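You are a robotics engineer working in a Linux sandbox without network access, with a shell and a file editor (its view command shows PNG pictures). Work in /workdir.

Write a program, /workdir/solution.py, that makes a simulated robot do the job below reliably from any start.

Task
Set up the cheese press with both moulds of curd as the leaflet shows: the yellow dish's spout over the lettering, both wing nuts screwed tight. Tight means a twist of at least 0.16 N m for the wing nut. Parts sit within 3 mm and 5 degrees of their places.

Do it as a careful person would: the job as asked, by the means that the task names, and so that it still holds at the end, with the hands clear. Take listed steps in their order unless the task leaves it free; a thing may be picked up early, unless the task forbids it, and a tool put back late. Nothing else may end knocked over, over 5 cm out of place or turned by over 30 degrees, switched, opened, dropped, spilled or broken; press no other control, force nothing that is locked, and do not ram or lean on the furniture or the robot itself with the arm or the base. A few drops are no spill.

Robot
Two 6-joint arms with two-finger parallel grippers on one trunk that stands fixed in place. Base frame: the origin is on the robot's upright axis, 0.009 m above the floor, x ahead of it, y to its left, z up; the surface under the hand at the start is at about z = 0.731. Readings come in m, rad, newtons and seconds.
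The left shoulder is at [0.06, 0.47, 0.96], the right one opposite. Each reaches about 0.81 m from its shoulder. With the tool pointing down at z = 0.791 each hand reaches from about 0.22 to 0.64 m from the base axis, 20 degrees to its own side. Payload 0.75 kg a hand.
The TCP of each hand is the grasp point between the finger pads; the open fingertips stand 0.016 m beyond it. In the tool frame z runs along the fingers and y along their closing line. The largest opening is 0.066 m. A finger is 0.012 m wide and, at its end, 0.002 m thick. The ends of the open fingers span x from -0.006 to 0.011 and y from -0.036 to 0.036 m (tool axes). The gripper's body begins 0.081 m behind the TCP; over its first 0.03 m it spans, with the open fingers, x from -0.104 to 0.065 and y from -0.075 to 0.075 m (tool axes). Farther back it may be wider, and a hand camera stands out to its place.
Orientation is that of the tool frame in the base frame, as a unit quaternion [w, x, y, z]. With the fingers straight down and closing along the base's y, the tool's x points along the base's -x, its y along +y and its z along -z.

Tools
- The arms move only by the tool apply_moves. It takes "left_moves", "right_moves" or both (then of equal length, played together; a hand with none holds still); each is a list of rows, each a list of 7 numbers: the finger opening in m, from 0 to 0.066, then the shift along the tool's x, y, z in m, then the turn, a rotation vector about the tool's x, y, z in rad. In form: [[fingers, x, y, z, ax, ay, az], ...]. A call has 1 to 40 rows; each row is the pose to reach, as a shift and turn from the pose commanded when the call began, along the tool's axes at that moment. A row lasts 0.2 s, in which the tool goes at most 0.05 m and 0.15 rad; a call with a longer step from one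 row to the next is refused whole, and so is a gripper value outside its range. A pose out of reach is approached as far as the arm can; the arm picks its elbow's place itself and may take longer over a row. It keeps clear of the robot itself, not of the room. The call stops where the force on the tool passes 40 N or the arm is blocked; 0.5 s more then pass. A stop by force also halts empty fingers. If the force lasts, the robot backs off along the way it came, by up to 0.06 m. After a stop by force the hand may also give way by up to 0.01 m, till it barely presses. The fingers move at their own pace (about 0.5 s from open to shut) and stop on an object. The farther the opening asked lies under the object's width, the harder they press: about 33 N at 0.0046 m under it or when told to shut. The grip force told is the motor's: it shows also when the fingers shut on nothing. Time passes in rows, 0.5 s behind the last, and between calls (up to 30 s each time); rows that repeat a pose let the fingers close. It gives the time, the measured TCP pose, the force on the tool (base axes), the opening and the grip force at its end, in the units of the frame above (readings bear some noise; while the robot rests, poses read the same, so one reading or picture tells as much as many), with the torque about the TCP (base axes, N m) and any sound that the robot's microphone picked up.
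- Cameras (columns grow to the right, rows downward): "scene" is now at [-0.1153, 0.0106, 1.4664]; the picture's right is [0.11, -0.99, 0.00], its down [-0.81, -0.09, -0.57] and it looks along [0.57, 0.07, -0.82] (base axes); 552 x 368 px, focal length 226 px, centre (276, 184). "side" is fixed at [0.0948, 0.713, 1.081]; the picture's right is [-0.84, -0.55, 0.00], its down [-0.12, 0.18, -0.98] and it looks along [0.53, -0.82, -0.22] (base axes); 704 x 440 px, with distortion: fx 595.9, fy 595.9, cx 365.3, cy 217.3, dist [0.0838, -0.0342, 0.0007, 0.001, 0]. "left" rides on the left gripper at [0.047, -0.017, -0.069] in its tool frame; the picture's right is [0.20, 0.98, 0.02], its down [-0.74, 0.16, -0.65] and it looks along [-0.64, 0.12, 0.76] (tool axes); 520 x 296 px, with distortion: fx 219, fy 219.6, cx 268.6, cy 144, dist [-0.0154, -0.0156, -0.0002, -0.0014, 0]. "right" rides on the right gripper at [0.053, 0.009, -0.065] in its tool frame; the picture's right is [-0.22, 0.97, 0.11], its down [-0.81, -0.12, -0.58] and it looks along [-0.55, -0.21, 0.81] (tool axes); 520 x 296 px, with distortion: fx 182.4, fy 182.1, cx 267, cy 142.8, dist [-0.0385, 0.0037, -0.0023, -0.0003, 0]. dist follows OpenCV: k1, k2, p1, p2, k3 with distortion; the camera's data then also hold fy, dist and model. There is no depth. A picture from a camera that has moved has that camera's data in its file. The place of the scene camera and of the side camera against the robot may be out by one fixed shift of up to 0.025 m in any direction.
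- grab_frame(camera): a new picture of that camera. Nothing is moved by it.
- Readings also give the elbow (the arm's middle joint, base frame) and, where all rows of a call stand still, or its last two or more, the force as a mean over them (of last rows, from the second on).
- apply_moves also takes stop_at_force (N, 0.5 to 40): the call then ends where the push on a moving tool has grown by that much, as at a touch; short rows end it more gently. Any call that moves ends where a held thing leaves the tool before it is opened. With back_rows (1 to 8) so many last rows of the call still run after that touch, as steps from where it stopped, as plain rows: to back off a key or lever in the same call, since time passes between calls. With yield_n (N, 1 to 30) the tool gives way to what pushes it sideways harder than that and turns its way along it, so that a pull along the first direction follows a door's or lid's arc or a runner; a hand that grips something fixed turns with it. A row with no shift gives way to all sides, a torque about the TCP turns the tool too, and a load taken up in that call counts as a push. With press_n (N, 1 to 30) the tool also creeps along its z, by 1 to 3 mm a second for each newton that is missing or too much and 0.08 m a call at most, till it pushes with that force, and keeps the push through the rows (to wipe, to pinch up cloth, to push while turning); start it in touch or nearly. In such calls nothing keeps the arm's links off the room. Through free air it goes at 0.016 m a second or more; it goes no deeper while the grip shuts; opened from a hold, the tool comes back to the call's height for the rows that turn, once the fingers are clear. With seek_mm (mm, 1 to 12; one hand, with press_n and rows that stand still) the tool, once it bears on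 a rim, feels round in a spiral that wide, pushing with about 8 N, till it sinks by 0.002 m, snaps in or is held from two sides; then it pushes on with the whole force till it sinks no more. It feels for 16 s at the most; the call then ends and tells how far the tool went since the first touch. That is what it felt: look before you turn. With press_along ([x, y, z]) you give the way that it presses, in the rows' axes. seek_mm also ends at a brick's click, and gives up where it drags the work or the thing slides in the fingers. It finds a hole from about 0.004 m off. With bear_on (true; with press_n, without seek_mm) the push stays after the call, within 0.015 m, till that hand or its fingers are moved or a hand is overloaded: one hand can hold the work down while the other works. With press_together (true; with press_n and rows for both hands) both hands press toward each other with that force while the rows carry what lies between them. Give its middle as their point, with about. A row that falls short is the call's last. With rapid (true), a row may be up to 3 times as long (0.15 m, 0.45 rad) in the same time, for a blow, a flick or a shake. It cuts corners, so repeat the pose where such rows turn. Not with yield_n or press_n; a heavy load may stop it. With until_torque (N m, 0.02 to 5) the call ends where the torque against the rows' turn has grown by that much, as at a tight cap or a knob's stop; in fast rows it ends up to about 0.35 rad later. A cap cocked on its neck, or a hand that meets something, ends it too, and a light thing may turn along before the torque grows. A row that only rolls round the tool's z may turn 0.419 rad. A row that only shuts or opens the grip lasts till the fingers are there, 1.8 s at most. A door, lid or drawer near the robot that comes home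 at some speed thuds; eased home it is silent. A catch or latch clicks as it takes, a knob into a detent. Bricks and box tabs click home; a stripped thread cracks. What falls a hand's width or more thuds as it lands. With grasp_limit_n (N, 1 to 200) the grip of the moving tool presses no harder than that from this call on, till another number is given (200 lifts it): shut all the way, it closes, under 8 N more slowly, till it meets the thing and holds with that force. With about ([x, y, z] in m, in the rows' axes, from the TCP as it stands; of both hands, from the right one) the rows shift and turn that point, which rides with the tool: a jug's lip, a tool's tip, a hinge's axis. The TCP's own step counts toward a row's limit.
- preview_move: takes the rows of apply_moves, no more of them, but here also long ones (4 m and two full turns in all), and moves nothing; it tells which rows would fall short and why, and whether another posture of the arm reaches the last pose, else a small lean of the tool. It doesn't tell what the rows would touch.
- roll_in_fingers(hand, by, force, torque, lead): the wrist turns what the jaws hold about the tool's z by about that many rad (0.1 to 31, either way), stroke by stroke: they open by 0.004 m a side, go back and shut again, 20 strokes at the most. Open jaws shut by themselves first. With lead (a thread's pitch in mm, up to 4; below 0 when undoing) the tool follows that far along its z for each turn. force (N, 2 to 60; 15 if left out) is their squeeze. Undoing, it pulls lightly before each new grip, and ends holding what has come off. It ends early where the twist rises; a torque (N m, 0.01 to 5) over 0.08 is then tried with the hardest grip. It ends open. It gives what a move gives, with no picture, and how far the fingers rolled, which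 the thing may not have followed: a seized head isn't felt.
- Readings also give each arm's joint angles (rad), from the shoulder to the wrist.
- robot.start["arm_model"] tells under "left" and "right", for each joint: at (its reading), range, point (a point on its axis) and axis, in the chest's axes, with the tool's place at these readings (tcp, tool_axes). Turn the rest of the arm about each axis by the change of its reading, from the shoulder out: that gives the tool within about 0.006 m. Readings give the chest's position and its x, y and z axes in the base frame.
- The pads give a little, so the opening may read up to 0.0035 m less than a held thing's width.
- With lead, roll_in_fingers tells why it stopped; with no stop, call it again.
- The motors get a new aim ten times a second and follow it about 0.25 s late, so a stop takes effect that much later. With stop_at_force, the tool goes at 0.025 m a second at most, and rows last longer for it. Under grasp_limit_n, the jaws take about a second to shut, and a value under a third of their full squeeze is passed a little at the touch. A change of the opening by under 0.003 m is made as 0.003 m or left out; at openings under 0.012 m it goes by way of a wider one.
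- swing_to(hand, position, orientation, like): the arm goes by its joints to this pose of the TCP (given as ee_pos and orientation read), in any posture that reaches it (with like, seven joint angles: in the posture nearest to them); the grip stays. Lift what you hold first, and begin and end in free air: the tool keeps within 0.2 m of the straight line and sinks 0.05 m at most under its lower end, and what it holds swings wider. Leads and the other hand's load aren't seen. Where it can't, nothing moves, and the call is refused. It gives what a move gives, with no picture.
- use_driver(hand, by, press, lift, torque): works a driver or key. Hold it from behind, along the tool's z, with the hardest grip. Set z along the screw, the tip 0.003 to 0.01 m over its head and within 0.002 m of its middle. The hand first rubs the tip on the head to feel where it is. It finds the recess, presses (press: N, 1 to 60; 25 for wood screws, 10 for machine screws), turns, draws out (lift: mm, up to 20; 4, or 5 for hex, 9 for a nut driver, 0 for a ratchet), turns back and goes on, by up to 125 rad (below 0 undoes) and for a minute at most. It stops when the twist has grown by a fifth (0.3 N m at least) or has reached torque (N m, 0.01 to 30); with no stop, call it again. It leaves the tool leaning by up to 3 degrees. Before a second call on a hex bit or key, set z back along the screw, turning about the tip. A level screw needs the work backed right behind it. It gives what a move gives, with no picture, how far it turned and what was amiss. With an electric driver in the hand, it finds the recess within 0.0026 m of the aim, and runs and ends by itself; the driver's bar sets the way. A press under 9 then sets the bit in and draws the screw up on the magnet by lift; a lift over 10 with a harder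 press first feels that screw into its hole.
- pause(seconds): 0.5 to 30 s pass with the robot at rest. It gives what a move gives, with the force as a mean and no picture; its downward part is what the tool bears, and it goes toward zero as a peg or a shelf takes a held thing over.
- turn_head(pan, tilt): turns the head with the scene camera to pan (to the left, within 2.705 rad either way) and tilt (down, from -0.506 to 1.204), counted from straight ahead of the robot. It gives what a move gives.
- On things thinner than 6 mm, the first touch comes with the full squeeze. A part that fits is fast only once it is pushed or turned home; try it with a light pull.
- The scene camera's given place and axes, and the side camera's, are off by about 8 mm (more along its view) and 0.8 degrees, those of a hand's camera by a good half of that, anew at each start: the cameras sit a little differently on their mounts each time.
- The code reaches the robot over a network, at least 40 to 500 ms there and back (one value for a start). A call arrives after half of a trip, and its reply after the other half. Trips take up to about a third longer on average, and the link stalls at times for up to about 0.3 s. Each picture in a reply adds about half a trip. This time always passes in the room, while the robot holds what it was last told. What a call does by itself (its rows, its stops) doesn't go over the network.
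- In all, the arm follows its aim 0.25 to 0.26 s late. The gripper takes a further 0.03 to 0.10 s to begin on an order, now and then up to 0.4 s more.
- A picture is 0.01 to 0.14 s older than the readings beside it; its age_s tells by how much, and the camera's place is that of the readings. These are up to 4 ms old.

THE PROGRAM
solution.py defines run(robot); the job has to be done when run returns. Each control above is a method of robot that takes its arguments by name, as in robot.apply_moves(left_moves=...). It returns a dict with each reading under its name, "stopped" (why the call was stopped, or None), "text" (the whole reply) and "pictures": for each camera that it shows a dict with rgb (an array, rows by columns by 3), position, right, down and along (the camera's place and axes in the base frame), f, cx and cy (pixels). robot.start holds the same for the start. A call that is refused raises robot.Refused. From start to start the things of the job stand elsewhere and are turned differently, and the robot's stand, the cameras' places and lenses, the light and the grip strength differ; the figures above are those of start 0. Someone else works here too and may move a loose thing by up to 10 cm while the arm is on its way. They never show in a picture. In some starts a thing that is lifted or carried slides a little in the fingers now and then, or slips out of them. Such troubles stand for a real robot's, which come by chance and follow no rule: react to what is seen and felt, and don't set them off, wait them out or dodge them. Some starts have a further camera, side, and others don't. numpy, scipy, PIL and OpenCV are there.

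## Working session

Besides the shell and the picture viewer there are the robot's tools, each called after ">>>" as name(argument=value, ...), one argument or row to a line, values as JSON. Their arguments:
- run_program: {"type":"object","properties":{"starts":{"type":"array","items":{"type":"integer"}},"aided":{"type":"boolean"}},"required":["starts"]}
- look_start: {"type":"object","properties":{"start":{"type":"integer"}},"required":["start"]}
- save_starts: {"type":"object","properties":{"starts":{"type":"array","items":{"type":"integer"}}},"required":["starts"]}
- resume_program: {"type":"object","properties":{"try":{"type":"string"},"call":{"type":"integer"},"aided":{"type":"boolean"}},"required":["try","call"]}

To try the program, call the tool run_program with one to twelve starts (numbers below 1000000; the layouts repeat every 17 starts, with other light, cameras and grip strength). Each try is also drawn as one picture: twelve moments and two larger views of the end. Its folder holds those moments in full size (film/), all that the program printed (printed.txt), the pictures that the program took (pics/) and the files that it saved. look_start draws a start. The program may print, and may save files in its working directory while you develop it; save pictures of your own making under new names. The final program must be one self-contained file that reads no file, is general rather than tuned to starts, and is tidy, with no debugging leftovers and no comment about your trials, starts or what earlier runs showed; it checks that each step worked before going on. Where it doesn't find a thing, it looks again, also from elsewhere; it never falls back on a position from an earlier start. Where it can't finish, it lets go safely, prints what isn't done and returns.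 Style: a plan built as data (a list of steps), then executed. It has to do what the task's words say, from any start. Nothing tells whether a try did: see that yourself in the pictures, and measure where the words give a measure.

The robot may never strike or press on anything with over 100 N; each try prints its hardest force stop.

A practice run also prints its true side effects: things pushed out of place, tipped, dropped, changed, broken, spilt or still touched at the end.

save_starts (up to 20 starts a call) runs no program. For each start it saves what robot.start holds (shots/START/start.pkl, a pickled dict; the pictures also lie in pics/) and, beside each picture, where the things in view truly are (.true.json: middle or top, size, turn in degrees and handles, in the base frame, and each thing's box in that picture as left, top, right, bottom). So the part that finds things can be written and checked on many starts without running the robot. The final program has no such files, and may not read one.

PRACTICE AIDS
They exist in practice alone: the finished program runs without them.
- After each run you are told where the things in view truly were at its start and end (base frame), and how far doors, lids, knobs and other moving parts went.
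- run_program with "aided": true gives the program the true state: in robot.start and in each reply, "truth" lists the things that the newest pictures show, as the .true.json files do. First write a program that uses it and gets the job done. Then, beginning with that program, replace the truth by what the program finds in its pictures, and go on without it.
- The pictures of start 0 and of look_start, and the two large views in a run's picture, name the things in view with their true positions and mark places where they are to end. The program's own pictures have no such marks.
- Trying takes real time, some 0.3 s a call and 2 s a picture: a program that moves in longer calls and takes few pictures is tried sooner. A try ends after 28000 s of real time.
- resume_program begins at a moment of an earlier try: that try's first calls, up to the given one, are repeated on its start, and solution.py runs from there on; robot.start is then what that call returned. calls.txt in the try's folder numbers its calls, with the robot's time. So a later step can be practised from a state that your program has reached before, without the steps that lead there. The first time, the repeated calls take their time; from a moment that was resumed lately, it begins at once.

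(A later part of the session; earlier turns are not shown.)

```bash
cd /workdir && cat src/20_vision.py
```

```text
# -------------------------------------------------------------------- vision

SHADE = 0.88    # share of a pure change of brightness that is put down to shadow
COARSE = (10, 7, 5, 3.5, 2.5, 1.5, 1)
MEDIUM = (4, 2.8, 2, 1.4, 1, 0.7)
FINE = (2, 1.4, 1, 0.7, 0.6)
CUBE = np.array(list(product((-1, 1), repeat=3)))
DRUM = np.array([rz(angle * DEG) @ (1, 0, z) for angle in range(0, 360, 30) for z in (-1, 1)])


def camera_pose(picture):
    axes = np.array([picture["right"], picture["down"], picture["along"]]).T
    return pose(Rotation.from_matrix(axes).as_matrix(), picture["position"])


def edge_field(image):
    """Per pixel the doubled direction of the colour edge; its length nears 1 on a clear edge."""
    image = cv2.GaussianBlur(image, (0, 0), 0.7)
    mean = cv2.blur(image, (5, 5)) + 6
    level = norm(mean)
    dx, dy = (cv2.Scharr(image, -1, *order) / 32 for order in ((1, 0), (0, 1)))
    lx, ly = (dx * mean).sum(2) / level, (dy * mean).sum(2) / level
    xx, yy = (dx * dx).sum(2) - SHADE * lx * lx, (dy * dy).sum(2) - SHADE * ly * ly
    xy = (dx * dy).sum(2) - SHADE * lx * ly
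    return np.dstack([xx - yy, 2 * xy]) / (xx + yy + (1.0 + 0.007 * level) ** 2)[..., None]


def doubled(tangents):
    """What edge_field gives for edges with these unit tangents."""
    x, y = tangents[..., 0], tangents[..., 1]
    return np.stack([y * y - x * x, -2 * x * y], -1)


class View(Body):
    """An undistorted picture with its camera's pose."""

    def __init__(self, picture):
        super().__init__(camera_pose(picture))
        self.f = picture["f"]
        self.centre = np.array([picture["cx"], picture["cy"]]) - 0.5
        self.image = np.asarray(picture["rgb"], np.float32)
        self.clear = np.zeros(self.image.shape[:2], np.uint8)
        self.clear[2:-2, 2:-2] = 1
        if picture.get("dist") is not None:
            ideal = np.array([[self.f, 0, self.centre[0]], [0, self.f, self.centre[1]], [0, 0, 1]])
            real = ideal.copy()
            real[1, 1] = picture.get("fy", self.f)
            maps = cv2.initUndistortRectifyMap(real, np.array(picture["dist"], float), None, ideal,
                                               self.clear.shape[::-1], cv2.CV_32FC1)
            self.image = cv2.remap(self.image, *maps, cv2.INTER_CUBIC,
                                   borderMode=cv2.BORDER_REPLICATE).clip(0, 255)
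            self.clear &= cv2.remap(self.clear, *maps, cv2.INTER_NEAREST)
            self.clear[np.gradient(maps[0], axis=1) < 0.45] = 0

    @cached_property
    def field(self):
        return edge_field(self.image)

    def project(self, points):
        local = apply(inv(self.T), points)
        return self.centre + self.f * local[..., :2] / np.maximum(local[..., 2:], 1e-4), local

    def sees(self, pixels):
        limit = np.array(self.clear.shape[::-1]) - 1
        index = np.clip(pixels + 0.5, 0, limit).astype(int)
        return self.clear[index[..., 1], index[..., 0]] > 0

    def sample(self, pixels, layer=None):
        return cv2.remap(self.image if layer is None else layer,
                         pixels.clip(-1e4, 1e4).astype(np.float32), None, cv2.INTER_LINEAR,
                         borderMode=cv2.BORDER_REPLICATE)

    def hide_hull(self, points):
        pixels, local = self.project(points)
        if local[:, 2].min() > 0.003:
            hull = cv2.convexHull(pixels.round().astype(np.int32))
            cv2.fillConvexPoly(self.clear, hull, 0)
            cv2.polylines(self.clear, [hull], True, 0, 5)

    def hide_balls(self, balls):
        for pixel, local, radius in zip(*self.project(balls[:, :3]), balls[:, 3]):
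            if local[2] > 0.05 and np.abs(pixel).max() < 900:
                size = self.f * radius / local[2] + 2
                cv2.circle(self.clear, tuple(pixel.round().astype(int).tolist()), int(size), 0, -1)

    def without(self, parts):
        """A copy in which these parts are hidden; of the board, only its edges."""
        view = copy(self)
        view.clear = self.clear.copy()
        for part in parts:
            if part.kind == "board":
                rim = part.world(part.shape.points - 4 * MM * UP)
                view.hide_balls(np.insert(rim, 3, 6 * MM, axis=1))
                continue
            for centre, half, _, round_ in part.shape.solids:
                view.hide_hull(part.world(centre + half * (DRUM if round_ else CUBE)))
        return view

    def outline(self, part, blockers=()):
        """The part's edge samples in sight: shape points, pixels, tangents and weights."""
        points, tangents = part.shape.edges(part.local(self.at))
        world = part.world(points)
        pixels, local = self.project(world)
        seen = np.flatnonzero(self.sees(pixels) & (local[:, 2] > 0.02))
        for other in dict.fromkeys([part, *blockers]):
            if len(seen) and other.kind != "board":
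                solid = other.shape.thickness(other.local(self.at), other.local(world[seen]))
                seen = seen[solid < 0.8 * MM]
        ahead = self.project(part.world(points[seen] + 0.01 * tangents[seen]))[0] - pixels[seen]
        length = norm(ahead) + 1e-12
        return points[seen], pixels[seen], ahead / length[:, None], np.minimum(25 * length, 1.5)

    def edges_near(self, pixels, tangents, reach):
        """Normals, and offsets and strengths of the clearest edges along each of them."""
        normals = tangents[:, ::-1] * [-1, 1]
        steps = np.arange(-reach - 2.0, reach + 2.5)
        across = pixels[:, None] + steps[:, None] * normals[:, None]
        profile = sum(self.sample(across + k * tangents[:, None]) for k in (-1.3, 0, 1.3)) / 3
        slope = (profile[:, 2:] - profile[:, :-2]) / 2
        mean = uniform_filter1d(profile, 5, axis=1)[:, 1:-1] + 6
        level = norm(mean)
        change = (slope ** 2).sum(2) - SHADE * ((slope * mean).sum(2) / level) ** 2
        change = np.sqrt(np.maximum(change, 0))
        before, here, after = change[:, :-2], change[:, 1:-1], change[:, 2:]
        peak = (here >= before) & (here > after)
        bow = np.minimum(before - 2 * here + after, -1e-6)
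        offsets = steps[2:-2] + np.where(peak, 0.5 * (before - after) / bow, 0)
        strength = peak * here / (1.2 + 0.008 * level[:, 1:-1])
        strength = np.minimum(strength ** 3 / (1 + strength ** 2), 6)
        best = np.argsort(-strength, axis=1)[:, :4]
        return normals, np.take_along_axis(offsets, best, 1), np.take_along_axis(strength, best, 1)


def likeness(views, part, blockers=()):
    """How well the pictures show the part at its pose: about 0 if absent, over 0.4 if there."""
    total = weight = 0.0
    for view in views:
        _, pixels, tangents, weights = view.outline(part, blockers)
        if len(pixels):
            found = view.sample(pixels[None], view.field)[0]
            total += weights @ (found * doubled(tangents)).sum(1)
            weight += weights.sum()
    return total / (weight + 2)


def spread(shift, turn):
    return np.r_[np.ones(3) * shift, np.ones(3) * turn]


def anchor(body, slack, T=None, axes=None):
    """A tie that keeps a body near a pose, its present one unless given."""
    T = body.T if T is None else T
    scale = np.kron(np.eye(2), np.eye(3) if axes is None else axes.T) / slack[:, None]
    return lambda: (scale @ twist(body.T, T), {body: scale})


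def bond(part, support, slack):
    """A tie that keeps a part near the pose that it now has on its support."""
    relative, scale = inv(support.T) @ part.T, np.diag(1 / slack)

    def tie():
        goal, riding = support.T @ relative, np.eye(6)
        riding[:3, 3:] = np.cross(goal[:3, 3] - support.at, np.eye(3))
        return scale @ twist(part.T, goal), {part: scale, support: -scale @ riding}

    return tie


def edge_tie(view, part, blockers, blur):
    """A tie that draws the part's outline to the edges found near it in the picture."""
    points, pixels, tangents, weights = view.outline(part, blockers)
    if len(points) < 3:
        return None
    normals, offsets, strengths = view.edges_near(pixels, tangents, np.ceil(2.5 * blur))

    def tie():
        world = part.world(points)
        now, local = view.project(world)
        misses = offsets - ((now - pixels) * normals).sum(1)[:, None]
        pulls = strengths * np.exp(-0.5 * (misses / blur) ** 2)
        pull = pulls.sum(1) + 1e-9
        trust = np.sqrt(weights * pull / (pull + 0.5)) / (1.5 * blur)
        slope = np.c_[normals, -(normals * local[:, :2]).sum(1) / local[:, 2]]
        slope = slope * (trust * view.f / local[:, 2])[:, None] @ view.T[:3, :3].T
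        return trust * (pulls * misses).sum(1) / pull, {
            part: np.c_[slope, np.cross(world - part.at, slope)],
            view: -np.c_[slope, np.cross(world - view.at, slope)],
            part.gauge: (slope * (world - part.at)).sum(1)[:, None] / part.gauge.scale}

    return tie


def adjust(views, parts, ties, blurs, blockers=()):
    """Fit the parts to the pictures, moving only what the ties name.

    A tie gives a weighted miss and its slopes by each unknown. Returns the
    covariance of each unknown.
    """
    spans, size = {}, 0
    for unknown in dict.fromkeys(unknown for tie in ties for unknown in tie()[1]):
        spans[unknown] = np.arange(size, size + unknown.size)
        size += unknown.size
    for blur in blurs:
        seen = [edge_tie(view, part, blockers, blur) for view in views for part in parts]
        for _ in range(3):
            normal, pull = np.zeros((size, size)), np.zeros(size)
            for tie in filter(None, [*ties, *seen]):
                miss, slopes = tie()
                free = [unknown for unknown in slopes if unknown in spans]
                if free:
                    index = np.concatenate([spans[unknown] for unknown in free])
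                    slope = np.hstack([slopes[unknown] for unknown in free])
                    normal[np.ix_(index, index)] += slope.T @ slope
                    pull[index] += slope.T @ miss
            change = np.linalg.solve(normal, pull)
            for unknown, index in spans.items():
                unknown.nudge(change[index])
    covariance = np.linalg.inv(normal)
    return {unknown: covariance[np.ix_(index, index)] for unknown, index in spans.items()}


class Sweep:
    """Looks for shapes in an area by laying the pictures flat on planes over the floor."""

    LAYER = 6 * MM

    def __init__(self, views, area, floor, cell):
        self.views, self.cell, self.fields = views, cell, {}
        grid = np.dstack(np.meshgrid(*(np.arange(low, high, cell) for low, high in area)))
        self.ground = np.dstack([grid, floor(grid)])

    def field(self, layer):
        """The edges on which the pictures agree at one height."""
        if layer not in self.fields:
            plane = self.ground + UP * layer * self.LAYER
            total, cover = np.zeros_like(plane[..., :2]), 0.3
            for view in self.views:
                pixels, local = view.project(plane)
                sharpness = view.f * self.cell * (view.at[2] - plane[..., 2]) / (local ** 2).sum(2)
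                weight = (view.sees(pixels) * (local[..., 2] > 0.02) * sharpness.clip(0, 1))
                if weight.any():
                    total += weight[..., None] * edge_field(view.sample(pixels))
                    cover = cover + weight[..., None]
            self.fields[layer] = cv2.GaussianBlur((total / cover).astype(np.float32), (0, 0), 0.9)
        return self.fields[layer]

    def scores(self, part):
        """How well the part, as seen from above, matches at each place."""
        eye = part.local(UP)
        points, tangents = part.shape.edges(eye)
        tangents = (tangents @ part.T[:3, :3].T)[:, :2]
        lengths = norm(tangents) * (part.shape.thickness(eye, points) < MM)
        marks = doubled(tangents / (norm(tangents)[:, None] + 1e-9)) * lengths[:, None]
        x, y, layers = (part.world(points) / [self.cell, self.cell, self.LAYER]).round().T.astype(int)
        border, total = max(np.abs(x).max(), np.abs(y).max()), 0
        for layer in np.unique(layers[lengths > MM / 2]):
            template = np.zeros((2 * border + 1, 2 * border + 1, 2), np.float32)
            np.add.at(template, (y + border, x + border), marks * (layers == layer)[:, None])
            padded = cv2.copyMakeBorder(self.field(layer), *[border] * 4, cv2.BORDER_CONSTANT)
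            total = total + cv2.matchTemplate(padded, template, cv2.TM_CCORR)
        return total / lengths.sum()

    def best(self, parts, count):
        """Of parts posed over the origin, copies at the likeliest places, best first."""
        scores = np.array([self.scores(part) for part in parts])
        best, which = scores.max(0), scores.argmax(0)
        ridge = 0
        for angle in np.arange(0, np.pi, 4 * DEG):
            step = (rz(angle)[:2, 0] * 0.03 / self.cell).round().astype(int)
            ridge = np.maximum(ridge, np.minimum(np.roll(best, step, (0, 1)),
                                                 np.roll(best, -step, (0, 1))))
        best -= 0.8 * ridge
        for _ in range(count):
            row, column = np.unravel_index(best.argmax(), best.shape)
            cv2.circle(best, (int(column), int(row)), round(0.02 / self.cell), -1.0, -1)
            part = parts[which[row, column]]
            yield part.posed(shifted(part.T, self.ground[row, column]))
```

```bash
cd /workdir && cat src/30_scene.py
```

```text
# --------------------------------------------------------------------- scene

def finger_slabs(width):
    """The corners of each piece of both fingers, in tool axes."""
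    return [np.array([(x, side * (width / 2 + y), z) for z, *xs, inner, outer in pair
                      for x in xs for y in (inner, outer)])
            for side in (-1, 1) for pair in zip(FINGER, FINGER[1:])]


def finger_balls():
    """Points all over one finger, with a radius that grows away from its tip."""
    balls = []
    for z in np.array([16, 12, 8, 3, -2, -8, -14, -20, -28, -36, -45, -55, -65, -76]) * MM:
        low, high, inner, outer = (np.interp(-z, -FINGER[:, 0], column) for column in FINGER.T[1:])
        balls += [(x, y, z, 0.03 * (16 * MM - z))
                  for x in np.linspace(low, high, int((high - low) / 0.012) + 3)
                  for y in (inner, outer)]
    return np.array(balls)


# Balls that make up the gripper, in tool axes: x, y, z, radius.
FINGER_BALLS = finger_balls()
GRIPPER_BALLS = MM * np.array([
    *product((-20, 20), (-54, -27, 0, 27, 54), [-102], [24]), (60, 8, -88, 27), (60, -8, -88, 27),
    (-50, 0, -112, 33), (-76, 0, -116, 37), (0, 0, -145, 45), (0, 0, -175, 42)])
PAD = np.array([3.3, 0, 13]) * MM


def hand_balls(width):
    finger = FINGER_BALLS + (0, width / 2, 0, 0)
    return np.r_[finger, finger * (1, -1, 1, 1), GRIPPER_BALLS]


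def carried(T, balls):
    return np.c_[apply(T, balls[:, :3]), balls[:, 3]]


def link_balls(linkage, q):
    shoulder, _, elbow, wrist, *_ = linkage.chain(q + linkage.errors[:6])[1]
    return np.insert(np.r_[np.linspace(shoulder, elbow, 6), np.linspace(elbow, wrist, 9)], 3, 0.042, 1)


@dataclass
class Stance:
    """One arm's readings at one moment."""

    linkage: Linkage
    q: np.ndarray
    reading: np.ndarray
    width: float

    @property
    def T(self):
        return self.linkage.true_pose(self.q, self.reading)

    def balls(self):
        """Balls that enclose the arm without its fingers: x, y, z, radius."""
        return np.r_[link_balls(self.linkage, self.q), carried(self.T, GRIPPER_BALLS)]


class HandView(View):
    """A picture from a hand's camera, whose pose follows from the arm's."""

    def __init__(self, picture, stance):
        super().__init__(picture)
        self.stance = stance
        self.told_mount = inv(stance.reading) @ self.T

    def expected(self):
        return self.stance.T @ self.stance.linkage.mount

    def tie(self):
        scale = np.diag(1 / spread(0.6 * MM, 0.15 * DEG))
        linkage, expected = self.stance.linkage, self.expected()
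        return scale @ twist(self.T, expected), {
            self: scale, linkage: -scale @ linkage.sensitivity(self.stance.q, expected[:3, 3])}


def camera_mount(views):
    """Where a hand's camera sits against its fingers, which stand still in its pictures."""
    mean = copy(views[0])
    mean.T, mean.image = mean.told_mount, np.mean([view.image for view in views], 0)
    fingers = [Part("finger", pose(np.diag([1, side, 1]), (0, side * mean.stance.width / 2, 0)),
                    Gauge(1)) for side in (-1, 1)]
    slack = spread(np.array([2.5, 2.5, 4]) * MM, 0.005)
    adjust([mean], fingers, [anchor(mean, slack)], (14, 10, *COARSE, 0.7, 0.7))
    return mean.T


def linkage_tie(linkage):
    scale = np.diag(1 / linkage.SPREAD)
    return lambda: (-scale @ linkage.errors, {linkage: scale})


def gauge_tie(gauge):
    return lambda: (np.array([0.97 - gauge.scale]) / 0.03, {gauge: np.array([[1 / 0.03]])})


# How each kind may rest: turn about its x, height of its origin, and the headings to try.
RESTS = {
    "dish": [(0, 0, range(0, 360, 6))],
    "beam": [(0, 0, range(0, 180, 2))],
    "mould": [(0, 0, [0]), (20, 2, range(0, 360, 45))],
    "follower": [(0, 0, [0]), (21, 2, range(0, 360, 45))],
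    "nut": [(0, 0, range(0, 180, 12))],
}
PLATFORM = (0.21, 0.845)    # front edge and top of the robot's own platform
COUNTS = {"dish": 1, "beam": 1, "mould": 2, "follower": 2, "nut": 2}
CONVINCING = {"dish": 0.55, "beam": 0.62, "mould": 0.42, "follower": 0.45, "nut": 0.35}
FLAT = np.array([0.02, 0.02, 0.2 * MM, 0.002, 0.002, 0.3])
LOOSE = np.array([0.02, 0.02, 0.008, 0.2, 0.2, 0.3])


def around(point, reach):
    return np.c_[point[:2] - reach, point[:2] + reach]


def level(height):
    return lambda grid: np.full(grid.shape[:-1], height)


def find_press(overview):
    """The board and the base in a picture from the head, and how alike they look."""
    found = []
    headings = np.arange(-120, -59, 2) * DEG
    boards = [Part("board", pose(rz(angle)), Gauge(0.965)) for angle in headings]
    for board in Sweep([overview], [(0.15, 1), (-0.9, 0.9)], level(0.75), 6 * MM).best(boards, 6):
        board.gauge = gauge = Gauge(0.965)
        slack = np.array([0.03, 0.03, 0.01, 0.01, 0.01, 0.1])
        adjust([overview], [board], [anchor(board, slack), gauge_tie(gauge)], MEDIUM)
        board.T = pose(righted(board.T), board.at)
        sweep = Sweep([overview], around(board.at, np.array([0.2, 0.4])), level(board.at[2]), 4 * MM)
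        for base in sweep.best([Part("base", pose(rz(angle)), gauge) for angle in headings], 2):
            adjust([overview], [base], [anchor(base, FLAT)], MEDIUM)
            base.T = pose(righted(base.T), [*base.at[:2], board.at[2]])
            found.append((likeness([overview], board, [base]) * likeness([overview], base),
                          board, base))
    return max(found, key=lambda entry: entry[0])


class Scene:
    """What is known of the things on the table."""

    def __init__(self, board, base):
        self.board, self.base, self.gauge = board, base, board.gauge
        self.parts = [base]
        self.leaflet = None

    def calibrate(self, overview, views, rough):
        """Fit both arms and the known parts to all pictures at once."""
        things = [self.board, *self.parts]
        ties = [anchor(overview, spread(0.012, 0.015)), gauge_tie(self.gauge),
                anchor(self.board, np.array([0.1, 0.1, 0.03, 1e-4, 1e-4, 0.3])),
                *map(linkage_tie, {view.stance.linkage for view in views}),
                *(view.tie for view in views)]
        for part in self.parts:
            flat = tilt(part.T) < 3 * DEG and abs(part.at[2] - self.board.at[2]) < 3 * MM
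            if flat:
                part.T = pose(righted(part.T), [*part.at[:2], self.board.at[2]])
            ties.append(bond(part, self.board, FLAT if flat else LOOSE))
        if rough:
            held = [anchor(thing, spread(0.003, 0.005)) for thing in things]
            adjust(views, things, ties + held, (16, 12, 10, 8, 6, 5, 4), self.parts)
        adjust([overview, *views], things, ties, MEDIUM if rough else FINE, self.parts)

    def floor(self, grid):
        """Height of the board or table under points, eased over the board's edge."""
        local = self.board.local(np.insert(grid[..., :2], 2, self.board.at[2], axis=-1))
        beyond = (np.abs(local[..., :2]) - np.array(BOARD[:2]) * MM).max(-1)
        return self.board.at[2] - BOARD[2] * MM * np.clip(beyond / 0.04 + 0.5, 0, 1)

    def find_leaflet(self, views):
        sheets = [Part("leaflet", self.board.T @ pose(rx(60 * DEG), (x, 0.24, 0.12)), Gauge(1))
                  for x in np.arange(-0.15, 0.16, 0.05)]
        for sheet in sheets:
            adjust(views, [sheet], [anchor(sheet, FLAT * 3)], COARSE)
        self.leaflet = max(sheets, key=lambda sheet: likeness(views, sheet))

    def search(self, kind, views, area, known):
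        """Parts of a kind that the pictures show besides the known ones, best first."""
        sweep = Sweep([view.without([self.board, self.leaflet, *known]) for view in views],
                      area, self.floor, 2.5 * MM)
        rests = [Part(kind, pose(rz(angle * DEG) @ rx(turn * DEG), UP * height * MM), self.gauge)
                 for turn, height, headings in RESTS[kind] for angle in headings]
        guesses = list(sweep.best(rests, 3 * COUNTS[kind]))
        if kind == "dish":
            guesses += [dish.posed(dish.T @ pose(rz(np.pi))) for dish in guesses]
        scores = {}
        for part in guesses:
            near = [view for view in views if len(view.outline(part)[0]) > 8]
            adjust(near, [part], [anchor(part, LOOSE)], FINE if kind == "nut" else MEDIUM, known)
            scores[part] = likeness(near, part, known)
        found = []
        for part in sorted(guesses, key=scores.get, reverse=True):
            if scores[part] > CONVINCING[kind] and self.has_room(part, known + found):
                found.append(part)
        return found

    def gaps(self, balls, skip=None, reach=0.03):
        """How far each ball stays from the things on the table, up to reach."""
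        gaps = np.full(len(balls), reach)
        for thing in [self.leaflet, *self.parts]:
            near = norm(balls[:, :3] - thing.at) - balls[:, 3] < thing.shape.radius + reach
            if thing is not skip and near.any():
                gaps[near] = np.minimum(gaps[near], thing.distance(balls[near, :3]) - balls[near, 3])
        return gaps

    def heights(self, balls):
        """How far each ball stays from the table, the board and the robot's platform."""
        points = balls[:, :3]
        table = points[:, 2] - self.board.spot(0, 0, -BOARD[2])[2]
        platform = np.maximum(points[:, 0] - PLATFORM[0], points[:, 2] - PLATFORM[1])
        return np.min([table, self.board.distance(points), platform], 0) - balls[:, 3]

    def has_room(self, part, others):
        points = part.world(part.shape.points)
        core = points + 0.3 * (points.mean(0) - points)
        return (min(other.distance(core).min() for other in [self.board, *others]) > -2 * MM
                and all(norm(part.at - other.at) > 0.02 for other in others
                        if other.kind == part.kind))
```

```bash
cd /workdir && cat src/40_arm.py src/45_planning.py src/50_eyes.py
```

```text
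# ----------------------------------------------------------------------- arms

class Machine:
    """The robot, with its newest readings."""

    def __init__(self, robot):
        self.robot, self.readings = robot, dict(robot.start)

    def call(self, control, **arguments):
        try:
            reply = getattr(self.robot, control)(**arguments)
        except self.robot.Refused as refusal:
            raise Setback(f"{control} was refused: {refusal}") from refusal
        self.readings.update(reply)
        return reply

    def picture(self, camera):
        return self.call("grab_frame", camera=camera)["pictures"][camera]


class Arm:
    """Moves one soft arm to true poses, leading each joint by its friction and sag."""

    FRICTION = np.array([2, 13, 8, 3, 4, 4]) * 1e-3
    SAG = np.array([0, 41, 21, 30, 30, 0]) * 1e-3

    def __init__(self, machine, side):
        self.machine, self.side, self.linkage = machine, side, Linkage(side)
        self.command = self.stance().reading
        self.opening = OPEN
        self.sense = np.zeros(6, int)
        self.trim = np.zeros((3, 6))

    def read(self, name):
        return np.array(self.machine.readings[f"{self.side}_{name}"])

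    def stance(self):
        R = Rotation.from_quat(np.roll(self.read("orientation"), -1)).as_matrix()
        return Stance(self.linkage, np.delete(self.read("joint angles"), 2) * self.linkage.signs,
                      pose(R, self.read("ee_pos")), float(self.read("grip_width")))

    @property
    def T(self):
        return self.stance().T

    @property
    def q(self):
        stance = self.stance()
        exact = self.linkage.solve(stance.T)
        return exact if np.abs(exact - stance.q).max() < 0.05 else stance.q

    def joints(self, T):
        q = self.linkage.solve(T)
        if np.min(leeway(q)) < 0:
            raise Setback(f"out of the {self.side} arm's reach")
        return q

    def lead(self, q):
        axes, points, tool = self.linkage.chain(q)
        lever = (np.cross((points[3] + tool[:3, 3]) / 2 - points, UP) * axes).sum(1)
        return self.sense * self.FRICTION + lever * self.SAG + self.trim[self.sense, range(6)]

    def play(self, commands, **options):
        for first in range(0, len(commands), 40):
            batch = commands[first:first + 40]
            rows = [[float(self.opening), *twist(np.eye(4), inv(self.command) @ T).tolist()]
                    for T in batch]
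            reply = self.machine.call("apply_moves", **{f"{self.side}_moves": rows}, **options)
            self.command = batch[-1]
            if reply["stopped"]:
                self.command = self.stance().reading
                raise Setback(f"the {self.side} arm was stopped: {reply['stopped']}")

    def follow(self, path, free=True, rest=1):
        """Pass through joint readings, one a row. In free air the miss trims later leads."""
        commands, before = [], self.q
        for q in path:
            moving = np.abs(q - before) > 4e-4
            self.sense = np.where(moving, np.sign(q - before), self.sense).astype(int)
            before = np.where(moving, q, before)
            commands.append(self.linkage.read_pose(before + self.lead(q)))
        self.play(commands + commands[-1:] * rest)
        if free:
            self.trim[self.sense, range(6)] += before - self.q
            self.trim = self.trim.clip(-0.02, 0.02)

    def glide(self, end, step=0.015, free=True):
        """Go to a pose along a straight line."""
        start = self.T
        change = twist(start, end)
        count = int(max(norm(change[:3]) / step, norm(change[3:]) / min(0.11, 12 * step))) + 1
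        line = [twisted(start, change * (index + 1) / count) for index in range(count)]
        self.follow(self.joints(np.array(line)), free)

    def swing(self, q):
        """Go by the robot's own path, which also makes its commanded pose known."""
        self.sense = np.sign(q - self.q).astype(int)
        T = self.linkage.read_pose(q + self.lead(q))
        self.machine.call("swing_to", hand=self.side, position=T[:3, 3].tolist(),
                          orientation=np.roll(Rotation.from_matrix(T[:3, :3]).as_quat(), 1).tolist(),
                          like=np.insert(q * self.linkage.signs, 2, 0).tolist())
        self.command = T

    def grip(self, opening, **options):
        self.opening = np.clip(opening, 0, OPEN)
        self.play([self.command] * 2, **options)
        return self.stance().width


# ------------------------------------------------------------------- planning

# Where the pads may pinch each kind: x, y, z, turn of the tool, width, and a cost.
PINCHES = {
    "dish": [(x, y, 11, turn + flip, 3, cost) for flip in (0, 180) for x, y, turn, cost in [
        (0, 41, 0, 0), (-30, 41, 0, 1), (30, 41, 0, 1), (-30, -41, 0, 1), (30, -41, 0, 1),
        (-83.5, 0, 90, 2), (83.5, 0, 90, 2)]],
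    "mould": [(0, 0, 53, 0, 58, 0)],
    "follower": [(0, 0, 33, 0, 25, 0)],
    "beam": [(x, 0, 9, 0, 32, abs(x) / 12) for x in (0, -20, 20, -40, 40)],
    "nut": [(0, 0, 5.5, 0, 19, 0), (0, 0, 15, 90, 50, 1)],
}
SYMMETRIES = {kind: np.array([pose(rz(angle * DEG)) for angle in range(0, 360, step)])
              for kind, step in dict(dish=360, mould=10, follower=10, beam=180, nut=180).items()}
HOVER = 0.04
NEVER = 1e3


@dataclass(eq=False)
class Grasp:
    """A way to hold a part: the tool's pose in the part's axes."""

    T: np.ndarray
    width: float
    cost: float

    @property
    def opening(self):
        return min(OPEN, self.width + 0.014)


def grasps(part):
    found = []
    cants = (0, -10, 10, -19, 19, -27, 27) if part.kind == "beam" else (0,)
    for (*point, turn, width, cost), lean, cant in product(PINCHES[part.kind], range(-60, 61, 10),
                                                           cants):
        R = rz(turn * DEG) @ rx(cant * DEG) @ ry(lean * DEG) @ FINGERS_DOWN
        at = np.array(point) * MM * part.gauge.scale - R @ PAD
        lowest = apply(pose(R, at), hand_balls(width * MM)[:, :3])[:, 2].min()
        found.append(Grasp(pose(R, at + UP * max(0, 2.2 * MM - lowest)),
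                           width * MM * part.gauge.scale, cost + (cant / 14) ** 2))
    return found


def strain(linkage, tools):
    """How awkward tool poses are for an arm, which must also reach a little above them."""
    raised = tools + pose(None, HOVER * UP) - np.eye(4)
    room = np.minimum(leeway(linkage.solve(tools)), leeway(linkage.solve(raised)))
    lean = np.arccos(np.clip(-tools[..., 2, 2], -1, 1))
    return np.where(room > 0.12, (lean / 0.7) ** 2 + (np.maximum(0.4 - room, 0) / 0.22) ** 2, NEVER)


@dataclass
class Transfer:
    """One arm takes a part with the tool at a pose and sets it down at another."""

    arm: Arm
    grasp: Grasp
    tool: np.ndarray
    goal: np.ndarray
    cost: float


class Planner:
    """Chooses grasps, resting places and routes that the arms can manage."""

    def __init__(self, scene, arms):
        self.scene, self.arms = scene, arms

    def crowding(self, arm, tool, grasp, part):
        """A cost that grows as the open hand, on its way down, comes near other things."""
        hand = carried(tool, hand_balls(grasp.opening))
        if self.scene.heights(hand).min() < 0:
            return NEVER
        balls = np.r_[hand, hand + (0, 0, HOVER / 2, 0), hand + (0, 0, HOVER, 0),
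                      link_balls(arm.linkage, arm.linkage.solve(tool))]
        gap = self.scene.gaps(balls, part, 0.014).min()
        return ((0.014 - gap) / 0.007) ** 2 + 10 * (gap < 2 * MM) if gap > -2 * MM else NEVER

    def hold(self, arm, grasp, part, poses):
        """The easiest way to have a grasp on the part at one of these poses: cost and tool."""
        tools = (np.array(poses)[:, None] @ SYMMETRIES[part.kind] @ grasp.T).reshape(-1, 4, 4)
        strains = strain(arm.linkage, tools)
        best = NEVER, None
        for index in np.argsort(strains):
            if strains[index] >= best[0]:
                break
            cost = strains[index] + self.crowding(arm, tools[index], grasp, part)
            if cost < best[0]:
                best = cost, tools[index]
        return best

    def holds(self, ways, part, poses):
        found = {way: self.hold(*way, part, poses) for way in ways}
        return {way: hold for way, hold in found.items() if hold[0] < NEVER}

    def transfer(self, part, goals):
        """The next move of a part: to one of its goals, or to a place for a better grasp."""
        ways = list(product(self.arms, grasps(part)))
        picks, places = self.holds(ways, part, [part.T]), self.holds(ways, part, goals)
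        options = [Transfer(arm, grasp, tool, places[arm, grasp][1] @ inv(grasp.T),
                            grasp.cost + cost + places[arm, grasp][0])
                   for (arm, grasp), (cost, tool) in picks.items() if (arm, grasp) in places]
        if picks and places and min((option.cost for option in options), default=NEVER) > 5:
            options += self.relays(part, picks, places)
        if not options:
            raise Setback(f"no arm can get at the {part.kind}")
        return min(options, key=lambda option: option.cost)

    def resting_places(self, part):
        """Free, level places in front of the robot at which the part can stand."""
        scene, places = self.scene, []
        foot = part.shape.points[::3] * scene.gauge.scale * (1, 1, 0)
        angles = np.arange(0, 360 / len(SYMMETRIES[part.kind]), 20) * DEG
        front = scene.board.spot(0, -BOARD[1], 0)[0] - 0.13
        for x, y, angle in product(np.arange(max(front, 0.29), 0.6, 0.025),
                                   np.arange(-0.4, 0.41, 0.04), angles):
            T = pose(rz(angle), (x, y, 0))
            floor = scene.floor(apply(T, foot))
            T[2, 3] = floor.max()
            if np.ptp(floor) < 3 * MM:
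                balls = np.insert(apply(T, foot + 0.015 * UP), 3, 0, axis=1)
                if scene.gaps(balls, part).min() > 0.02 and balls[:, 0].min() > PLATFORM[0] + 0.04:
                    places.append(T)
        return np.array(places).reshape(-1, 4, 4)

    def relays(self, part, picks, places):
        spots = self.resting_places(part)

        def ranked(holds):
            ways = sorted(holds, key=lambda way: way[1].cost + holds[way][0])[:40]
            return ways, np.array([
                grasp.cost + holds[arm, grasp][0]
                + strain(arm.linkage, spots[:, None] @ SYMMETRIES[part.kind] @ grasp.T).min(1)
                for arm, grasp in ways])

        def easiest(holds, ways, costs, spot):
            tried = [(way, *self.hold(*way, part, [spot]))
                     for way in (ways[index] for index in np.argsort(costs)[:3])]
            return min(((way[1].cost + holds[way][0] + cost, way, tool) for way, cost, tool in tried),
                       key=lambda entry: entry[0])

        (takers, taking), (setters, setting) = ranked(picks), ranked(places)
        for index in np.argsort(taking.min(0) + setting.min(0))[:25]:
            first, way, tool = easiest(picks, takers, taking[:, index], spots[index])
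            second = easiest(places, setters, setting[:, index], spots[index])[0]
            if first + second < NEVER:
                yield Transfer(*way, picks[way][1], tool @ inv(way[1].T), first + second + 3)
# -------------------------------------------------------------------- looking

# Poses of the right hand about its shoulder, mirrored for the left one:
# distance, bearing, height, and the tool's lean, roll and lean aside.
PARK = (0.32, -25, 1.03, 0, 0, 0)
SURVEY = [(0.42, -5, 0.99, 0, 5, 0), (0.55, 3, 0.98, 10, 70, 0), (0.60, 24, 1.0, 25, 145, 0),
          (0.50, 42, 1.0, 10, 60, -20), (0.34, 25, 0.99, 15, -25, 0), (0.53, 45, 1.0, 0, -45, 0),
          (0.62, 43, 1.0, 30, -135, 0), (0.48, 15, 0.99, 0, -80, 20)]


def station(arm, distance, bearing, height, lean, roll, aside):
    mirror = -SIDES[arm.side] * DEG
    point = arm.linkage.shoulder * [1, 1, 0] + rz(mirror * bearing) @ (distance, 0, height)
    return arm.joints(arm.linkage.reaching(point, lean * DEG, mirror * roll, mirror * aside))


class Eyes:
    """Takes pictures and keeps the scene up to date."""

    def __init__(self, machine, arms):
        self.machine, self.arms = machine, arms
        self.scene = None

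    def hide_arms(self, view, own=None):
        for arm in self.arms:
            stance = arm.stance()
            for slab in finger_slabs(stance.width):
                view.hide_hull(apply(stance.T, slab))
            if arm is not own:
                view.hide_balls(stance.balls())
        return view

    def overview(self):
        return self.hide_arms(View(self.machine.picture("scene")))

    def view(self, arm):
        view = HandView(self.machine.picture(arm.side), arm.stance())
        view.T = view.expected()
        return self.hide_arms(view, arm)

    def tour(self, arm):
        views = []
        for stop in SURVEY:
            arm.swing(station(arm, *stop))
            self.machine.call("pause", seconds=0.5)
            views.append(HandView(self.machine.picture(arm.side), arm.stance()))
        arm.swing(station(arm, *PARK))
        arm.linkage.mount = camera_mount(views)
        for view in views:
            view.T = view.expected()
            for slab in finger_slabs(view.stance.width):
                view.hide_hull(apply(view.stance.T, slab))
        return views

    def survey(self):
        for arm in self.arms:
            arm.follow(arm.q + np.linspace(0, 1, 5)[1:, None] * [0, -0.22, 0.1, 0, 0.1, 0])
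        for arm in self.arms:
            arm.swing(station(arm, *PARK))
        self.machine.call("turn_head", pan=-0.1, tilt=0.82)
        overview = self.overview()
        score, board, base = find_press(overview)
        views = [view for arm in self.arms for view in self.tour(arm)]
        self.scene = scene = Scene(board, base)
        scene.calibrate(overview, views, rough=True)
        scene.find_leaflet([overview])
        area = around(board.at - (0.02, 0, 0), np.array([0.28, 0.58]))
        for kind, count in COUNTS.items():
            scene.parts += scene.search(kind, [overview, *views], area, scene.parts)[:count]
        scene.calibrate(overview, views, rough=False)
```

```bash
cd /workdir && cat build.py exp/harness.py exp/dev.py exp/v.py exp/e5.py exp/e6.py exp/p1.py exp/p2.py exp/s6.py exp/s7.py; ls runs tmp shots | head -100; df -h /workdir | tail -1
```

```text
"""build.py [extra files...]: concatenates src/*.py (+ extras, for experiments) into solution.py"""
import sys,glob
text=''.join(open(f).read().rstrip('\n')+'\n\n\n' for f in sorted(glob.glob('/workdir/src/*.py'))+sys.argv[1:]).rstrip('\n')+'\n'
compile(text,'solution.py','exec'); open('/workdir/solution.py','w').write(text); print(text.count('\n'),'lines')
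import pickle,os,time
np.set_printoptions(precision=1,suppress=True,linewidth=200,legacy='1.25')
NAMES={'whey dish':'dish','filled curd mould':'mould','wooden follower':'follower','press beam':'beam','wing nut':'nut','cheese press base':'base','press parts board':'board'}
MID=dict(dish=(0,-14.75,12),mould=(0,0,35),follower=(0,0,25),beam=(0,0,10),nut=(0,0,12),base=(0,0,87),board=(0,0,-2))
class Rec:
    def __init__(s,robot): s.r=robot; s.n=0; s.start=robot.start; s.Refused=robot.Refused; s.truth=robot.start.get('truth'); s.log=open('log.txt','w'); s.tape=open('tape.pkl','wb'); s.keep(s.start)
    def keep(s,r): pickle.dump((s.n,dict(r,pictures={c:{k:v for k,v in p.items() if k!='rgb'} for c,p in (r.get('pictures') or {}).items()})),s.tape); s.tape.flush()
    def __getattr__(s,name):
        def f(**k):
            s.n+=1; r=getattr(s.r,name)(**k); s.truth=r.get('truth',s.truth); s.keep(r)
            if name!='grab_frame':
                h=k.get('hand') or ('left' if 'left_moves' in k else 'right')
                print(s.n,name,h,{a:(len(b) if 'moves' in a else b) for a,b in k.items() if a not in('hand','like','orientation','position')},*[r.get(a) for a in('clock','stopped',h+'_ee_pos',h+'_force',h+'_moment',h+'_grip_width',h+'_grasp_force')],[l for l in r['text'].split('\n') if not l.startswith(('left','right','chest','head','clock'))],file=s.log,flush=True)
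            return r
        return f
class Pick(pickle.Pickler):
    def persistent_id(s,o):
        if isinstance(o,Rec): return 'robot'
        if (isinstance(o,type) or type(o).__name__=='function') and globals().get(o.__name__) is o and o.__module__==Rec.__module__: return o.__name__
        if isinstance(o,Shape): return ('shape',[k for k in SHAPES if SHAPES[k] is o][0])
class Unpick(pickle.Unpickler):
    def persistent_load(s,i): return REC if i=='robot' else SHAPES[i[1]] if isinstance(i,tuple) else globals()[i]
def dump(o,path):
    with open(path,'wb') as f: Pick(f).dump(o)
def checkpoint(state):
    dump(state,f'state{REC.n}.pkl'); print('checkpoint',REC.n)
def begin(robot):
    """returns the restored state when resuming, else None"""
    global REC; REC=Rec(robot)
    if robot.start.get('clock',1)>0:
        run,n=open('/workdir/tmp/resume.txt').read().split(); REC.n=int(n)
        return Unpick(open(f'/workdir/runs/{run}/state{n}.pkl','rb')).load()
def truth(kind): return [(t['centre'],t['yaw'],t['tilt']) for t in REC.truth or [] if NAMES.get(t['name'])==kind]
def draw(view,parts,z=2,gam=0.8):
    im=cv2.resize((255*(view.image/255)**gam).astype(np.uint8),None,fx=z,fy=z,interpolation=cv2.INTER_CUBIC)
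    for p in parts:
        L,uv,t,w=view.outline(p,parts)
        for u,tt in zip(uv,t):
            a=((u+.5)*z-.5)*16; cv2.line(im,tuple((a-tt*10).astype(int).tolist()),tuple((a+tt*10).astype(int).tolist()),(0,255,255),1,cv2.LINE_AA,4)
    return im
def snap(view,parts,name=''): cv2.imwrite(f'v{REC.n:04d}{name}.jpg',draw(view,parts)[...,::-1])
"""offline helpers: load src into this namespace"""
import glob,pickle,time,sys,os
sys.path.insert(0,'/workdir/exp')
from mont import montage
exec(compile(''.join(open(f).read() for f in sorted(glob.glob('/workdir/src/*.py'))),'/workdir/tmp/all.py','exec'))
open('/workdir/tmp/all.py','w').write(''.join(open(f).read() for f in sorted(glob.glob('/workdir/src/*.py'))))
np.set_printoptions(precision=2,suppress=True,linewidth=170,legacy='1.25')
NAMES={'whey dish':'dish','filled curd mould':'mould','wooden follower':'follower','press beam':'beam','wing nut':'nut','cheese press base':'base','press parts board':'board'}
MID=dict(dish=(0,-14.75,12),mould=(0,0,35),follower=(0,0,25),beam=(0,0,10),nut=(0,0,12),base=(0,0,87),board=(0,0,-2))
def draw(view,parts,z=1,gam=0.8,mask=True):
    im=(255*(view.image/255)**gam).astype(np.uint8)
    if mask: im[view.clear==0]=im[view.clear==0]*0.7+(0,0,70)
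    im=cv2.resize(im,None,fx=z,fy=z,interpolation=cv2.INTER_CUBIC)
    for p in parts:
        L,uv,t,w=view.outline(p,parts)
        for u,tt in zip(uv,t):
            a=((u+.5)*z-.5)*16; cv2.line(im,tuple((a-tt*10).astype(int).tolist()),tuple((a+tt*10).astype(int).tolist()),(0,255,255),1,cv2.LINE_AA,4)
    return im
def stance_of(r,h,link):
    w,x,y,z=r[h+'_orientation']
    return Stance(link,np.delete(r[h+'_joint angles'],2)*link.signs,pose(Rotation.from_quat([x,y,z,w]).as_matrix(),r[h+'_ee_pos']),r[h+'_grip_width'])
def truth_parts(T):
    """T: list of truth dicts (may repeat) -> Parts"""
    out=[];seen=[]
    b=[t for t in T if t['name']=='press parts board']; g=Gauge(b[0]['size'][0]/.9 if b else .96)
    for t in T:
        if t['name'] not in NAMES: continue
        k=NAMES[t['name']]; c=np.array(t['centre'])
        if any(k==a and norm(c-d)<.01 for a,d in seen): continue
        seen.append((k,c)); R=rz(t['yaw']*DEG); p=Part(k,pose(R,c-R@np.array(MID[k])*MM*g.scale),g); p.t=t; out.append(p)
    return out
exec(open('/workdir/exp/harness.py').read().split('def draw')[0])
np.set_printoptions(precision=2)
class Replay:
    class Refused(Exception): pass
    def __init__(s,run):
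        s.dir=glob.glob('/workdir/runs/'+run)[0]; f=open(s.dir+'/tape.pkl','rb'); s.tape={}
        while True:
            try: n,r=pickle.load(f); s.tape[n]=r
            except EOFError: break
        s.n=s.n0=min(s.tape); s.start=s.tape[s.n]
        files=sorted((f for f in glob.glob(s.dir+'/pics/*.png') if not os.path.basename(f).startswith('000_')),key=lambda f:int(os.path.basename(f).split('_')[0]))
        shots=[n for n in sorted(s.tape) if n>s.n0 and s.tape[n]['pictures']]; s.files=dict(zip(shots,files[-len(shots):]))
    def reply(s,n):
        r=s.tape[n]
        return dict(r,pictures={c:dict(p,rgb=cv2.imread(s.files[n])[...,::-1]) for c,p in r['pictures'].items()}) if n in s.files else r
    def __getattr__(s,name):
        def f(**k): s.n+=1; return s.reply(s.n)
        return f
def restore(run,n):
    global REC; REC=Replay(run); REC.n=n; return Unpick(open(f'{REC.dir}/state{n}.pkl','rb')).load()
"""v.py run cols scale names... [crop x0,y0,x1,y1 by env C]: montage of saved pictures -> tmp/m.png"""
import sys,cv2,glob,os
sys.path.insert(0,'/workdir/exp')
from mont import montage
run=glob.glob('/workdir/runs/'+sys.argv[1])[0]; F=[f for n in sys.argv[4:] for f in sorted(glob.glob(f'{run}/v{int(n):04d}*.jpg' if n.isdigit() else f'{run}/{n}'))]
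I=[cv2.imread(f)[...,::-1] for f in F]
if os.environ.get('C'):
    x0,y0,x1,y1=map(int,os.environ['C'].split(',')); I=[i[y0:y1,x0:x1] for i in I]
k=float(sys.argv[3]); montage([cv2.resize(i,None,fx=k,fy=k,interpolation=cv2.INTER_AREA if k<1 else cv2.INTER_CUBIC) for i in I],int(sys.argv[2]),'/workdir/tmp/m.png',[os.path.basename(f)[:-4] for f in F])
def run(robot):
    begin(robot); m=Machine(REC); eyes=Eyes(m,[Arm(m,h) for h in SIDES]); eyes.survey(); checkpoint(eyes)
    print([(p.kind,(p.spot(*MID[p.kind])*1e3).round().tolist()) for p in eyes.scene.parts])
def run(robot):
    eyes,nut,rel=begin(robot)
    m=eyes.machine; a=eyes.arms[1]; L=a.linkage; W=eyes.scene; base=W.base
    top=lambda:base.spot(STUD_X,0,STUD_TOP)
    def align(n=6):
        for i in range(n):
            e=top()-(a.T@rel)[:3,3]
            if norm(e[:2])<.0004: break
            e[2]=0; z=a.T[:3,2]; a.play([turned(a.command,rot(np.cross(z,e)/HAND),a.command[:3,3]-HAND*a.command[:3,2])])
    def state(t):
        v=eyes.view(a); snap(v,[base]); print(REC.n,t,((a.T@rel)[:3,3]-top())*1e3,a.read('force'),a.read('moment')*1e3,a.read('grip_width'),round(a.q[5],2),truth('nut')[:1],truth('base'))
    def roll(to,dz=0):
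        d=to-a.q[5]; n=int(abs(d)/.4)+1; C=a.command
        try: a.play([C@pose(rz(d*(i+1)/n),(0,0,dz*(i+1)/n)) for i in range(n)])
        except Setback as e: print(e)
    def centre(h):
        G=L.reaching(top()+h*UP,0,0); G=G@pose(rz(a.q[5])); a.glide(G,step=.004)
    for k in range(10):
        a.grip(OPEN); roll(-2.85); eyes.view(a); z=truth('nut')[0][0][2]-.916
        centre(-.007+z+.016+.003); state('back')
        a.grip(.028); roll(2.85); state('stroke')
from dev import *
import json
class FakeArm:
    def __init__(s,h): s.side=h; s.linkage=Linkage(h)
def world(s):
    T=[t for f in glob.glob(f'/workdir/shots/{s}/pics/*.true.json') for t in json.load(open(f))['things']]
    import re
    for f in glob.glob(f'/workdir/runs/00[35]_start{s}/data.pkl'): T+=[t for x in pickle.load(open(f,'rb'))['shots'][:17] for t in x['truth'] if t['name']=='press parts board']
    P=truth_parts(T)
    if not any(p.kind=='board' for p in P):
        b=[p for p in P if p.kind=='base'][0]; b.gauge.scale=b.t['size'][0]/.26; P.append(Part('board',b.T@pose(None,(0,.04*b.gauge.scale,0)),b.gauge))
    g=lambda k:[p for p in P if p.kind==k]
    W=Scene(g('board')[0],g('base')[0]); W.parts=[p for p in P if p.kind!='board']
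    W.board.T[2,3]=W.base.at[2]
    for p in W.parts: p.T[2,3]=W.base.at[2]
    W.leaflet=Part('leaflet',W.board.T@pose(rx(60*DEG),(0,.245,.12)),Gauge(1)); return W
def seat(W,kind,side):
    x,z={'dish':(0,DECK),'mould':(RING_X,DECK+3),'follower':(RING_X,DECK+51),'beam':(0,STUD_TOP),'nut':(STUD_X,STUD_TOP-7)}[kind]
    return [pose(W.base.T[:3,:3]@rz(a*DEG),W.base.spot(side*x,0,z)) for a in (range(0,180,15) if kind=='nut' else [0])]
if __name__=='__main__':
  for s in map(int,sys.argv[1:]) if sys.argv[1:] else range(17):
    W=world(s); P=Planner(W,[FakeArm(h) for h in SIDES]); out=''; t0=time.time()
    for kind in('dish','mould','follower','beam','nut'):
        for side,p in zip((-1,1),sorted([p for p in W.parts if p.kind==kind],key=lambda p:-p.at[1])):
            G=seat(W,kind,side); out+=f' | {kind[:2]}'
            for leg in range(3):
                try: t=P.transfer(p,G)
                except Setback as e: out+=' NONE'; break
                out+=f' {t.arm.side[0]}{180-tilt(t.tool)/DEG:.0f}:{t.cost:.1f}'; p.T=t.goal
                if norm(p.at-G[0][:3,3])<.001: break
            p.T=G[0] if kind!='beam' else shifted(G[0],-.04*UP)
    print(s,round(time.time()-t0),out)
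from p1 import *
for s in range(17):
    W=world(s); P=Planner(W,[FakeArm(h) for h in SIDES]); p=[p for p in W.parts if p.kind=='beam'][0]
    for kind in('dish','mould','follower'):
        for side,q in zip((-1,1),[p for p in W.parts if p.kind==kind]): q.T=seat(W,kind,side)[0]
    out=''
    for x in(0,25,50,70,90,118):
        PINCHES['beam']=[(k*x,0,9,0,32,0) for k in(-1,1)]
        H=P.holds(list(product(P.arms,grasps(p))),p,[p.T])
        if not H: out+=f' | {x}:   ---       '; continue
        w=min(H,key=lambda w:H[w][0]+w[1].cost); c,T=H[w]
        out+=f' | {x}: {w[0].side[0]} c{abs(np.arcsin(T[2,1]))/DEG:2.0f} l{180-tilt(T)/DEG:2.0f} {c+w[1].cost:4.1f}'
    print(s,out)
from dev import *
from s1 import load
def survey(s,run='005'):
    S,L,sv,V,tp=load(s,run); sc,board,base=find_press(sv); W=Scene(board,base); W.calibrate(sv,V,True); W.find_leaflet([sv])
    for kind,n in COUNTS.items(): W.parts+=W.search(kind,[sv]+V,around(board.at-(.02,0,0),np.array([.28,.58])),W.parts)[:n]
    W.calibrate(sv,V,False); return W,L,sv,V,tp,sc
if __name__=='__main__':
  for s in(0,1,2,4,5,9,10,15,16):
    t0=time.time(); W,L,sv,V,tp,sc=survey(s)
    A=np.array([p.spot(*MID[p.kind]) for p in W.parts]); B=np.array([min((t.t['centre'] for t in tp if t.kind==p.kind),key=lambda c:norm(c-a)) for p,a in zip(W.parts,A)])
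    R=Rotation.align_vectors(B-B.mean(0),A-A.mean(0))[0]; E=R.apply(A-A.mean(0))-(B-B.mean(0))
    print(s,round(time.time()-t0),round(sc,2),len(W.parts),round(likeness([sv],W.leaflet),2),' '.join(f'{p.kind[:2]}{norm(e)*1e3:.1f}/{likeness([sv]+V,p,W.parts):.2f}' for p,e in zip(W.parts,E)),R.as_rotvec()/DEG)
    pickle.dump((W,L),open(f'/workdir/tmp/w{s}.pkl','wb'))
from dev import *
old=Scene.search; ims=[]
def search(self,kind,views,area,known):
    r=old(self,kind,views,area,known)
    if kind=='mould':
        print([(p.at*1e3,likeness(views,p,known)) for p in r])
        for t in TR:
            p=Part('mould',pose(None,(*t,self.board.at[2])),self.gauge); adjust(views,[p],[anchor(p,LOOSE)],MEDIUM); print('  true',p.at*1e3,likeness(views,p,known),tilt(p.T)/DEG,self.has_room(p,known))
            ims.extend(draw(v.without([self.board,self.leaflet,*known]),[p]) for v in views[1:] if len(v.outline(p)[0])>8)
    return r
Scene.search=search
for run,TR in(('014_start8',[(.418,-.442)]),('014_start14',[(.381,-.522)])):
    m=Machine(Replay(run)); e=Eyes(m,[Arm(m,h) for h in SIDES]); e.survey()
montage([cv2.resize(i,None,fx=.6,fy=.6) for i in ims],4,'/workdir/tmp/m.png')
runs:
002_start0
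003_start13
003_start6
004_start2
005_start0
005_start1
005_start10
005_start15
005_start16
005_start2
005_start4
005_start5
005_start9
006_start0
007_start0
008_start0
009_start0
010_start2
011_start2
012_start2
013_start2
014_start11
014_start12
014_start13
014_start14
014_start3
014_start6
014_start7
014_start8

shots:
0
1
10
11
12
13
14
15
16
2
3
4
5
6
7
8
9

tmp:
a.png
all.py
b.png
cal0.pkl
cal1.pkl
cal10.pkl
cal15.pkl
cal16.pkl
cal2.pkl
cal4.pkl
cal5.pkl
cal9.pkl
dim.pkl
fing.pkl
m.png
m0.png
m1.png
m2.png
poses.pkl
resume.txt
s0.png
s1.png
s10.png
s15.png
s16.png
s2.png
s4.png
s5.png
s9.png
w0.pkl
w1.pkl
w10.pkl
w15.pkl
w16.pkl
w2.pkl
w4.pkl
w5.pkl
w9.pkl
/dev/vda        252G  2.3G   79G   3% /
```

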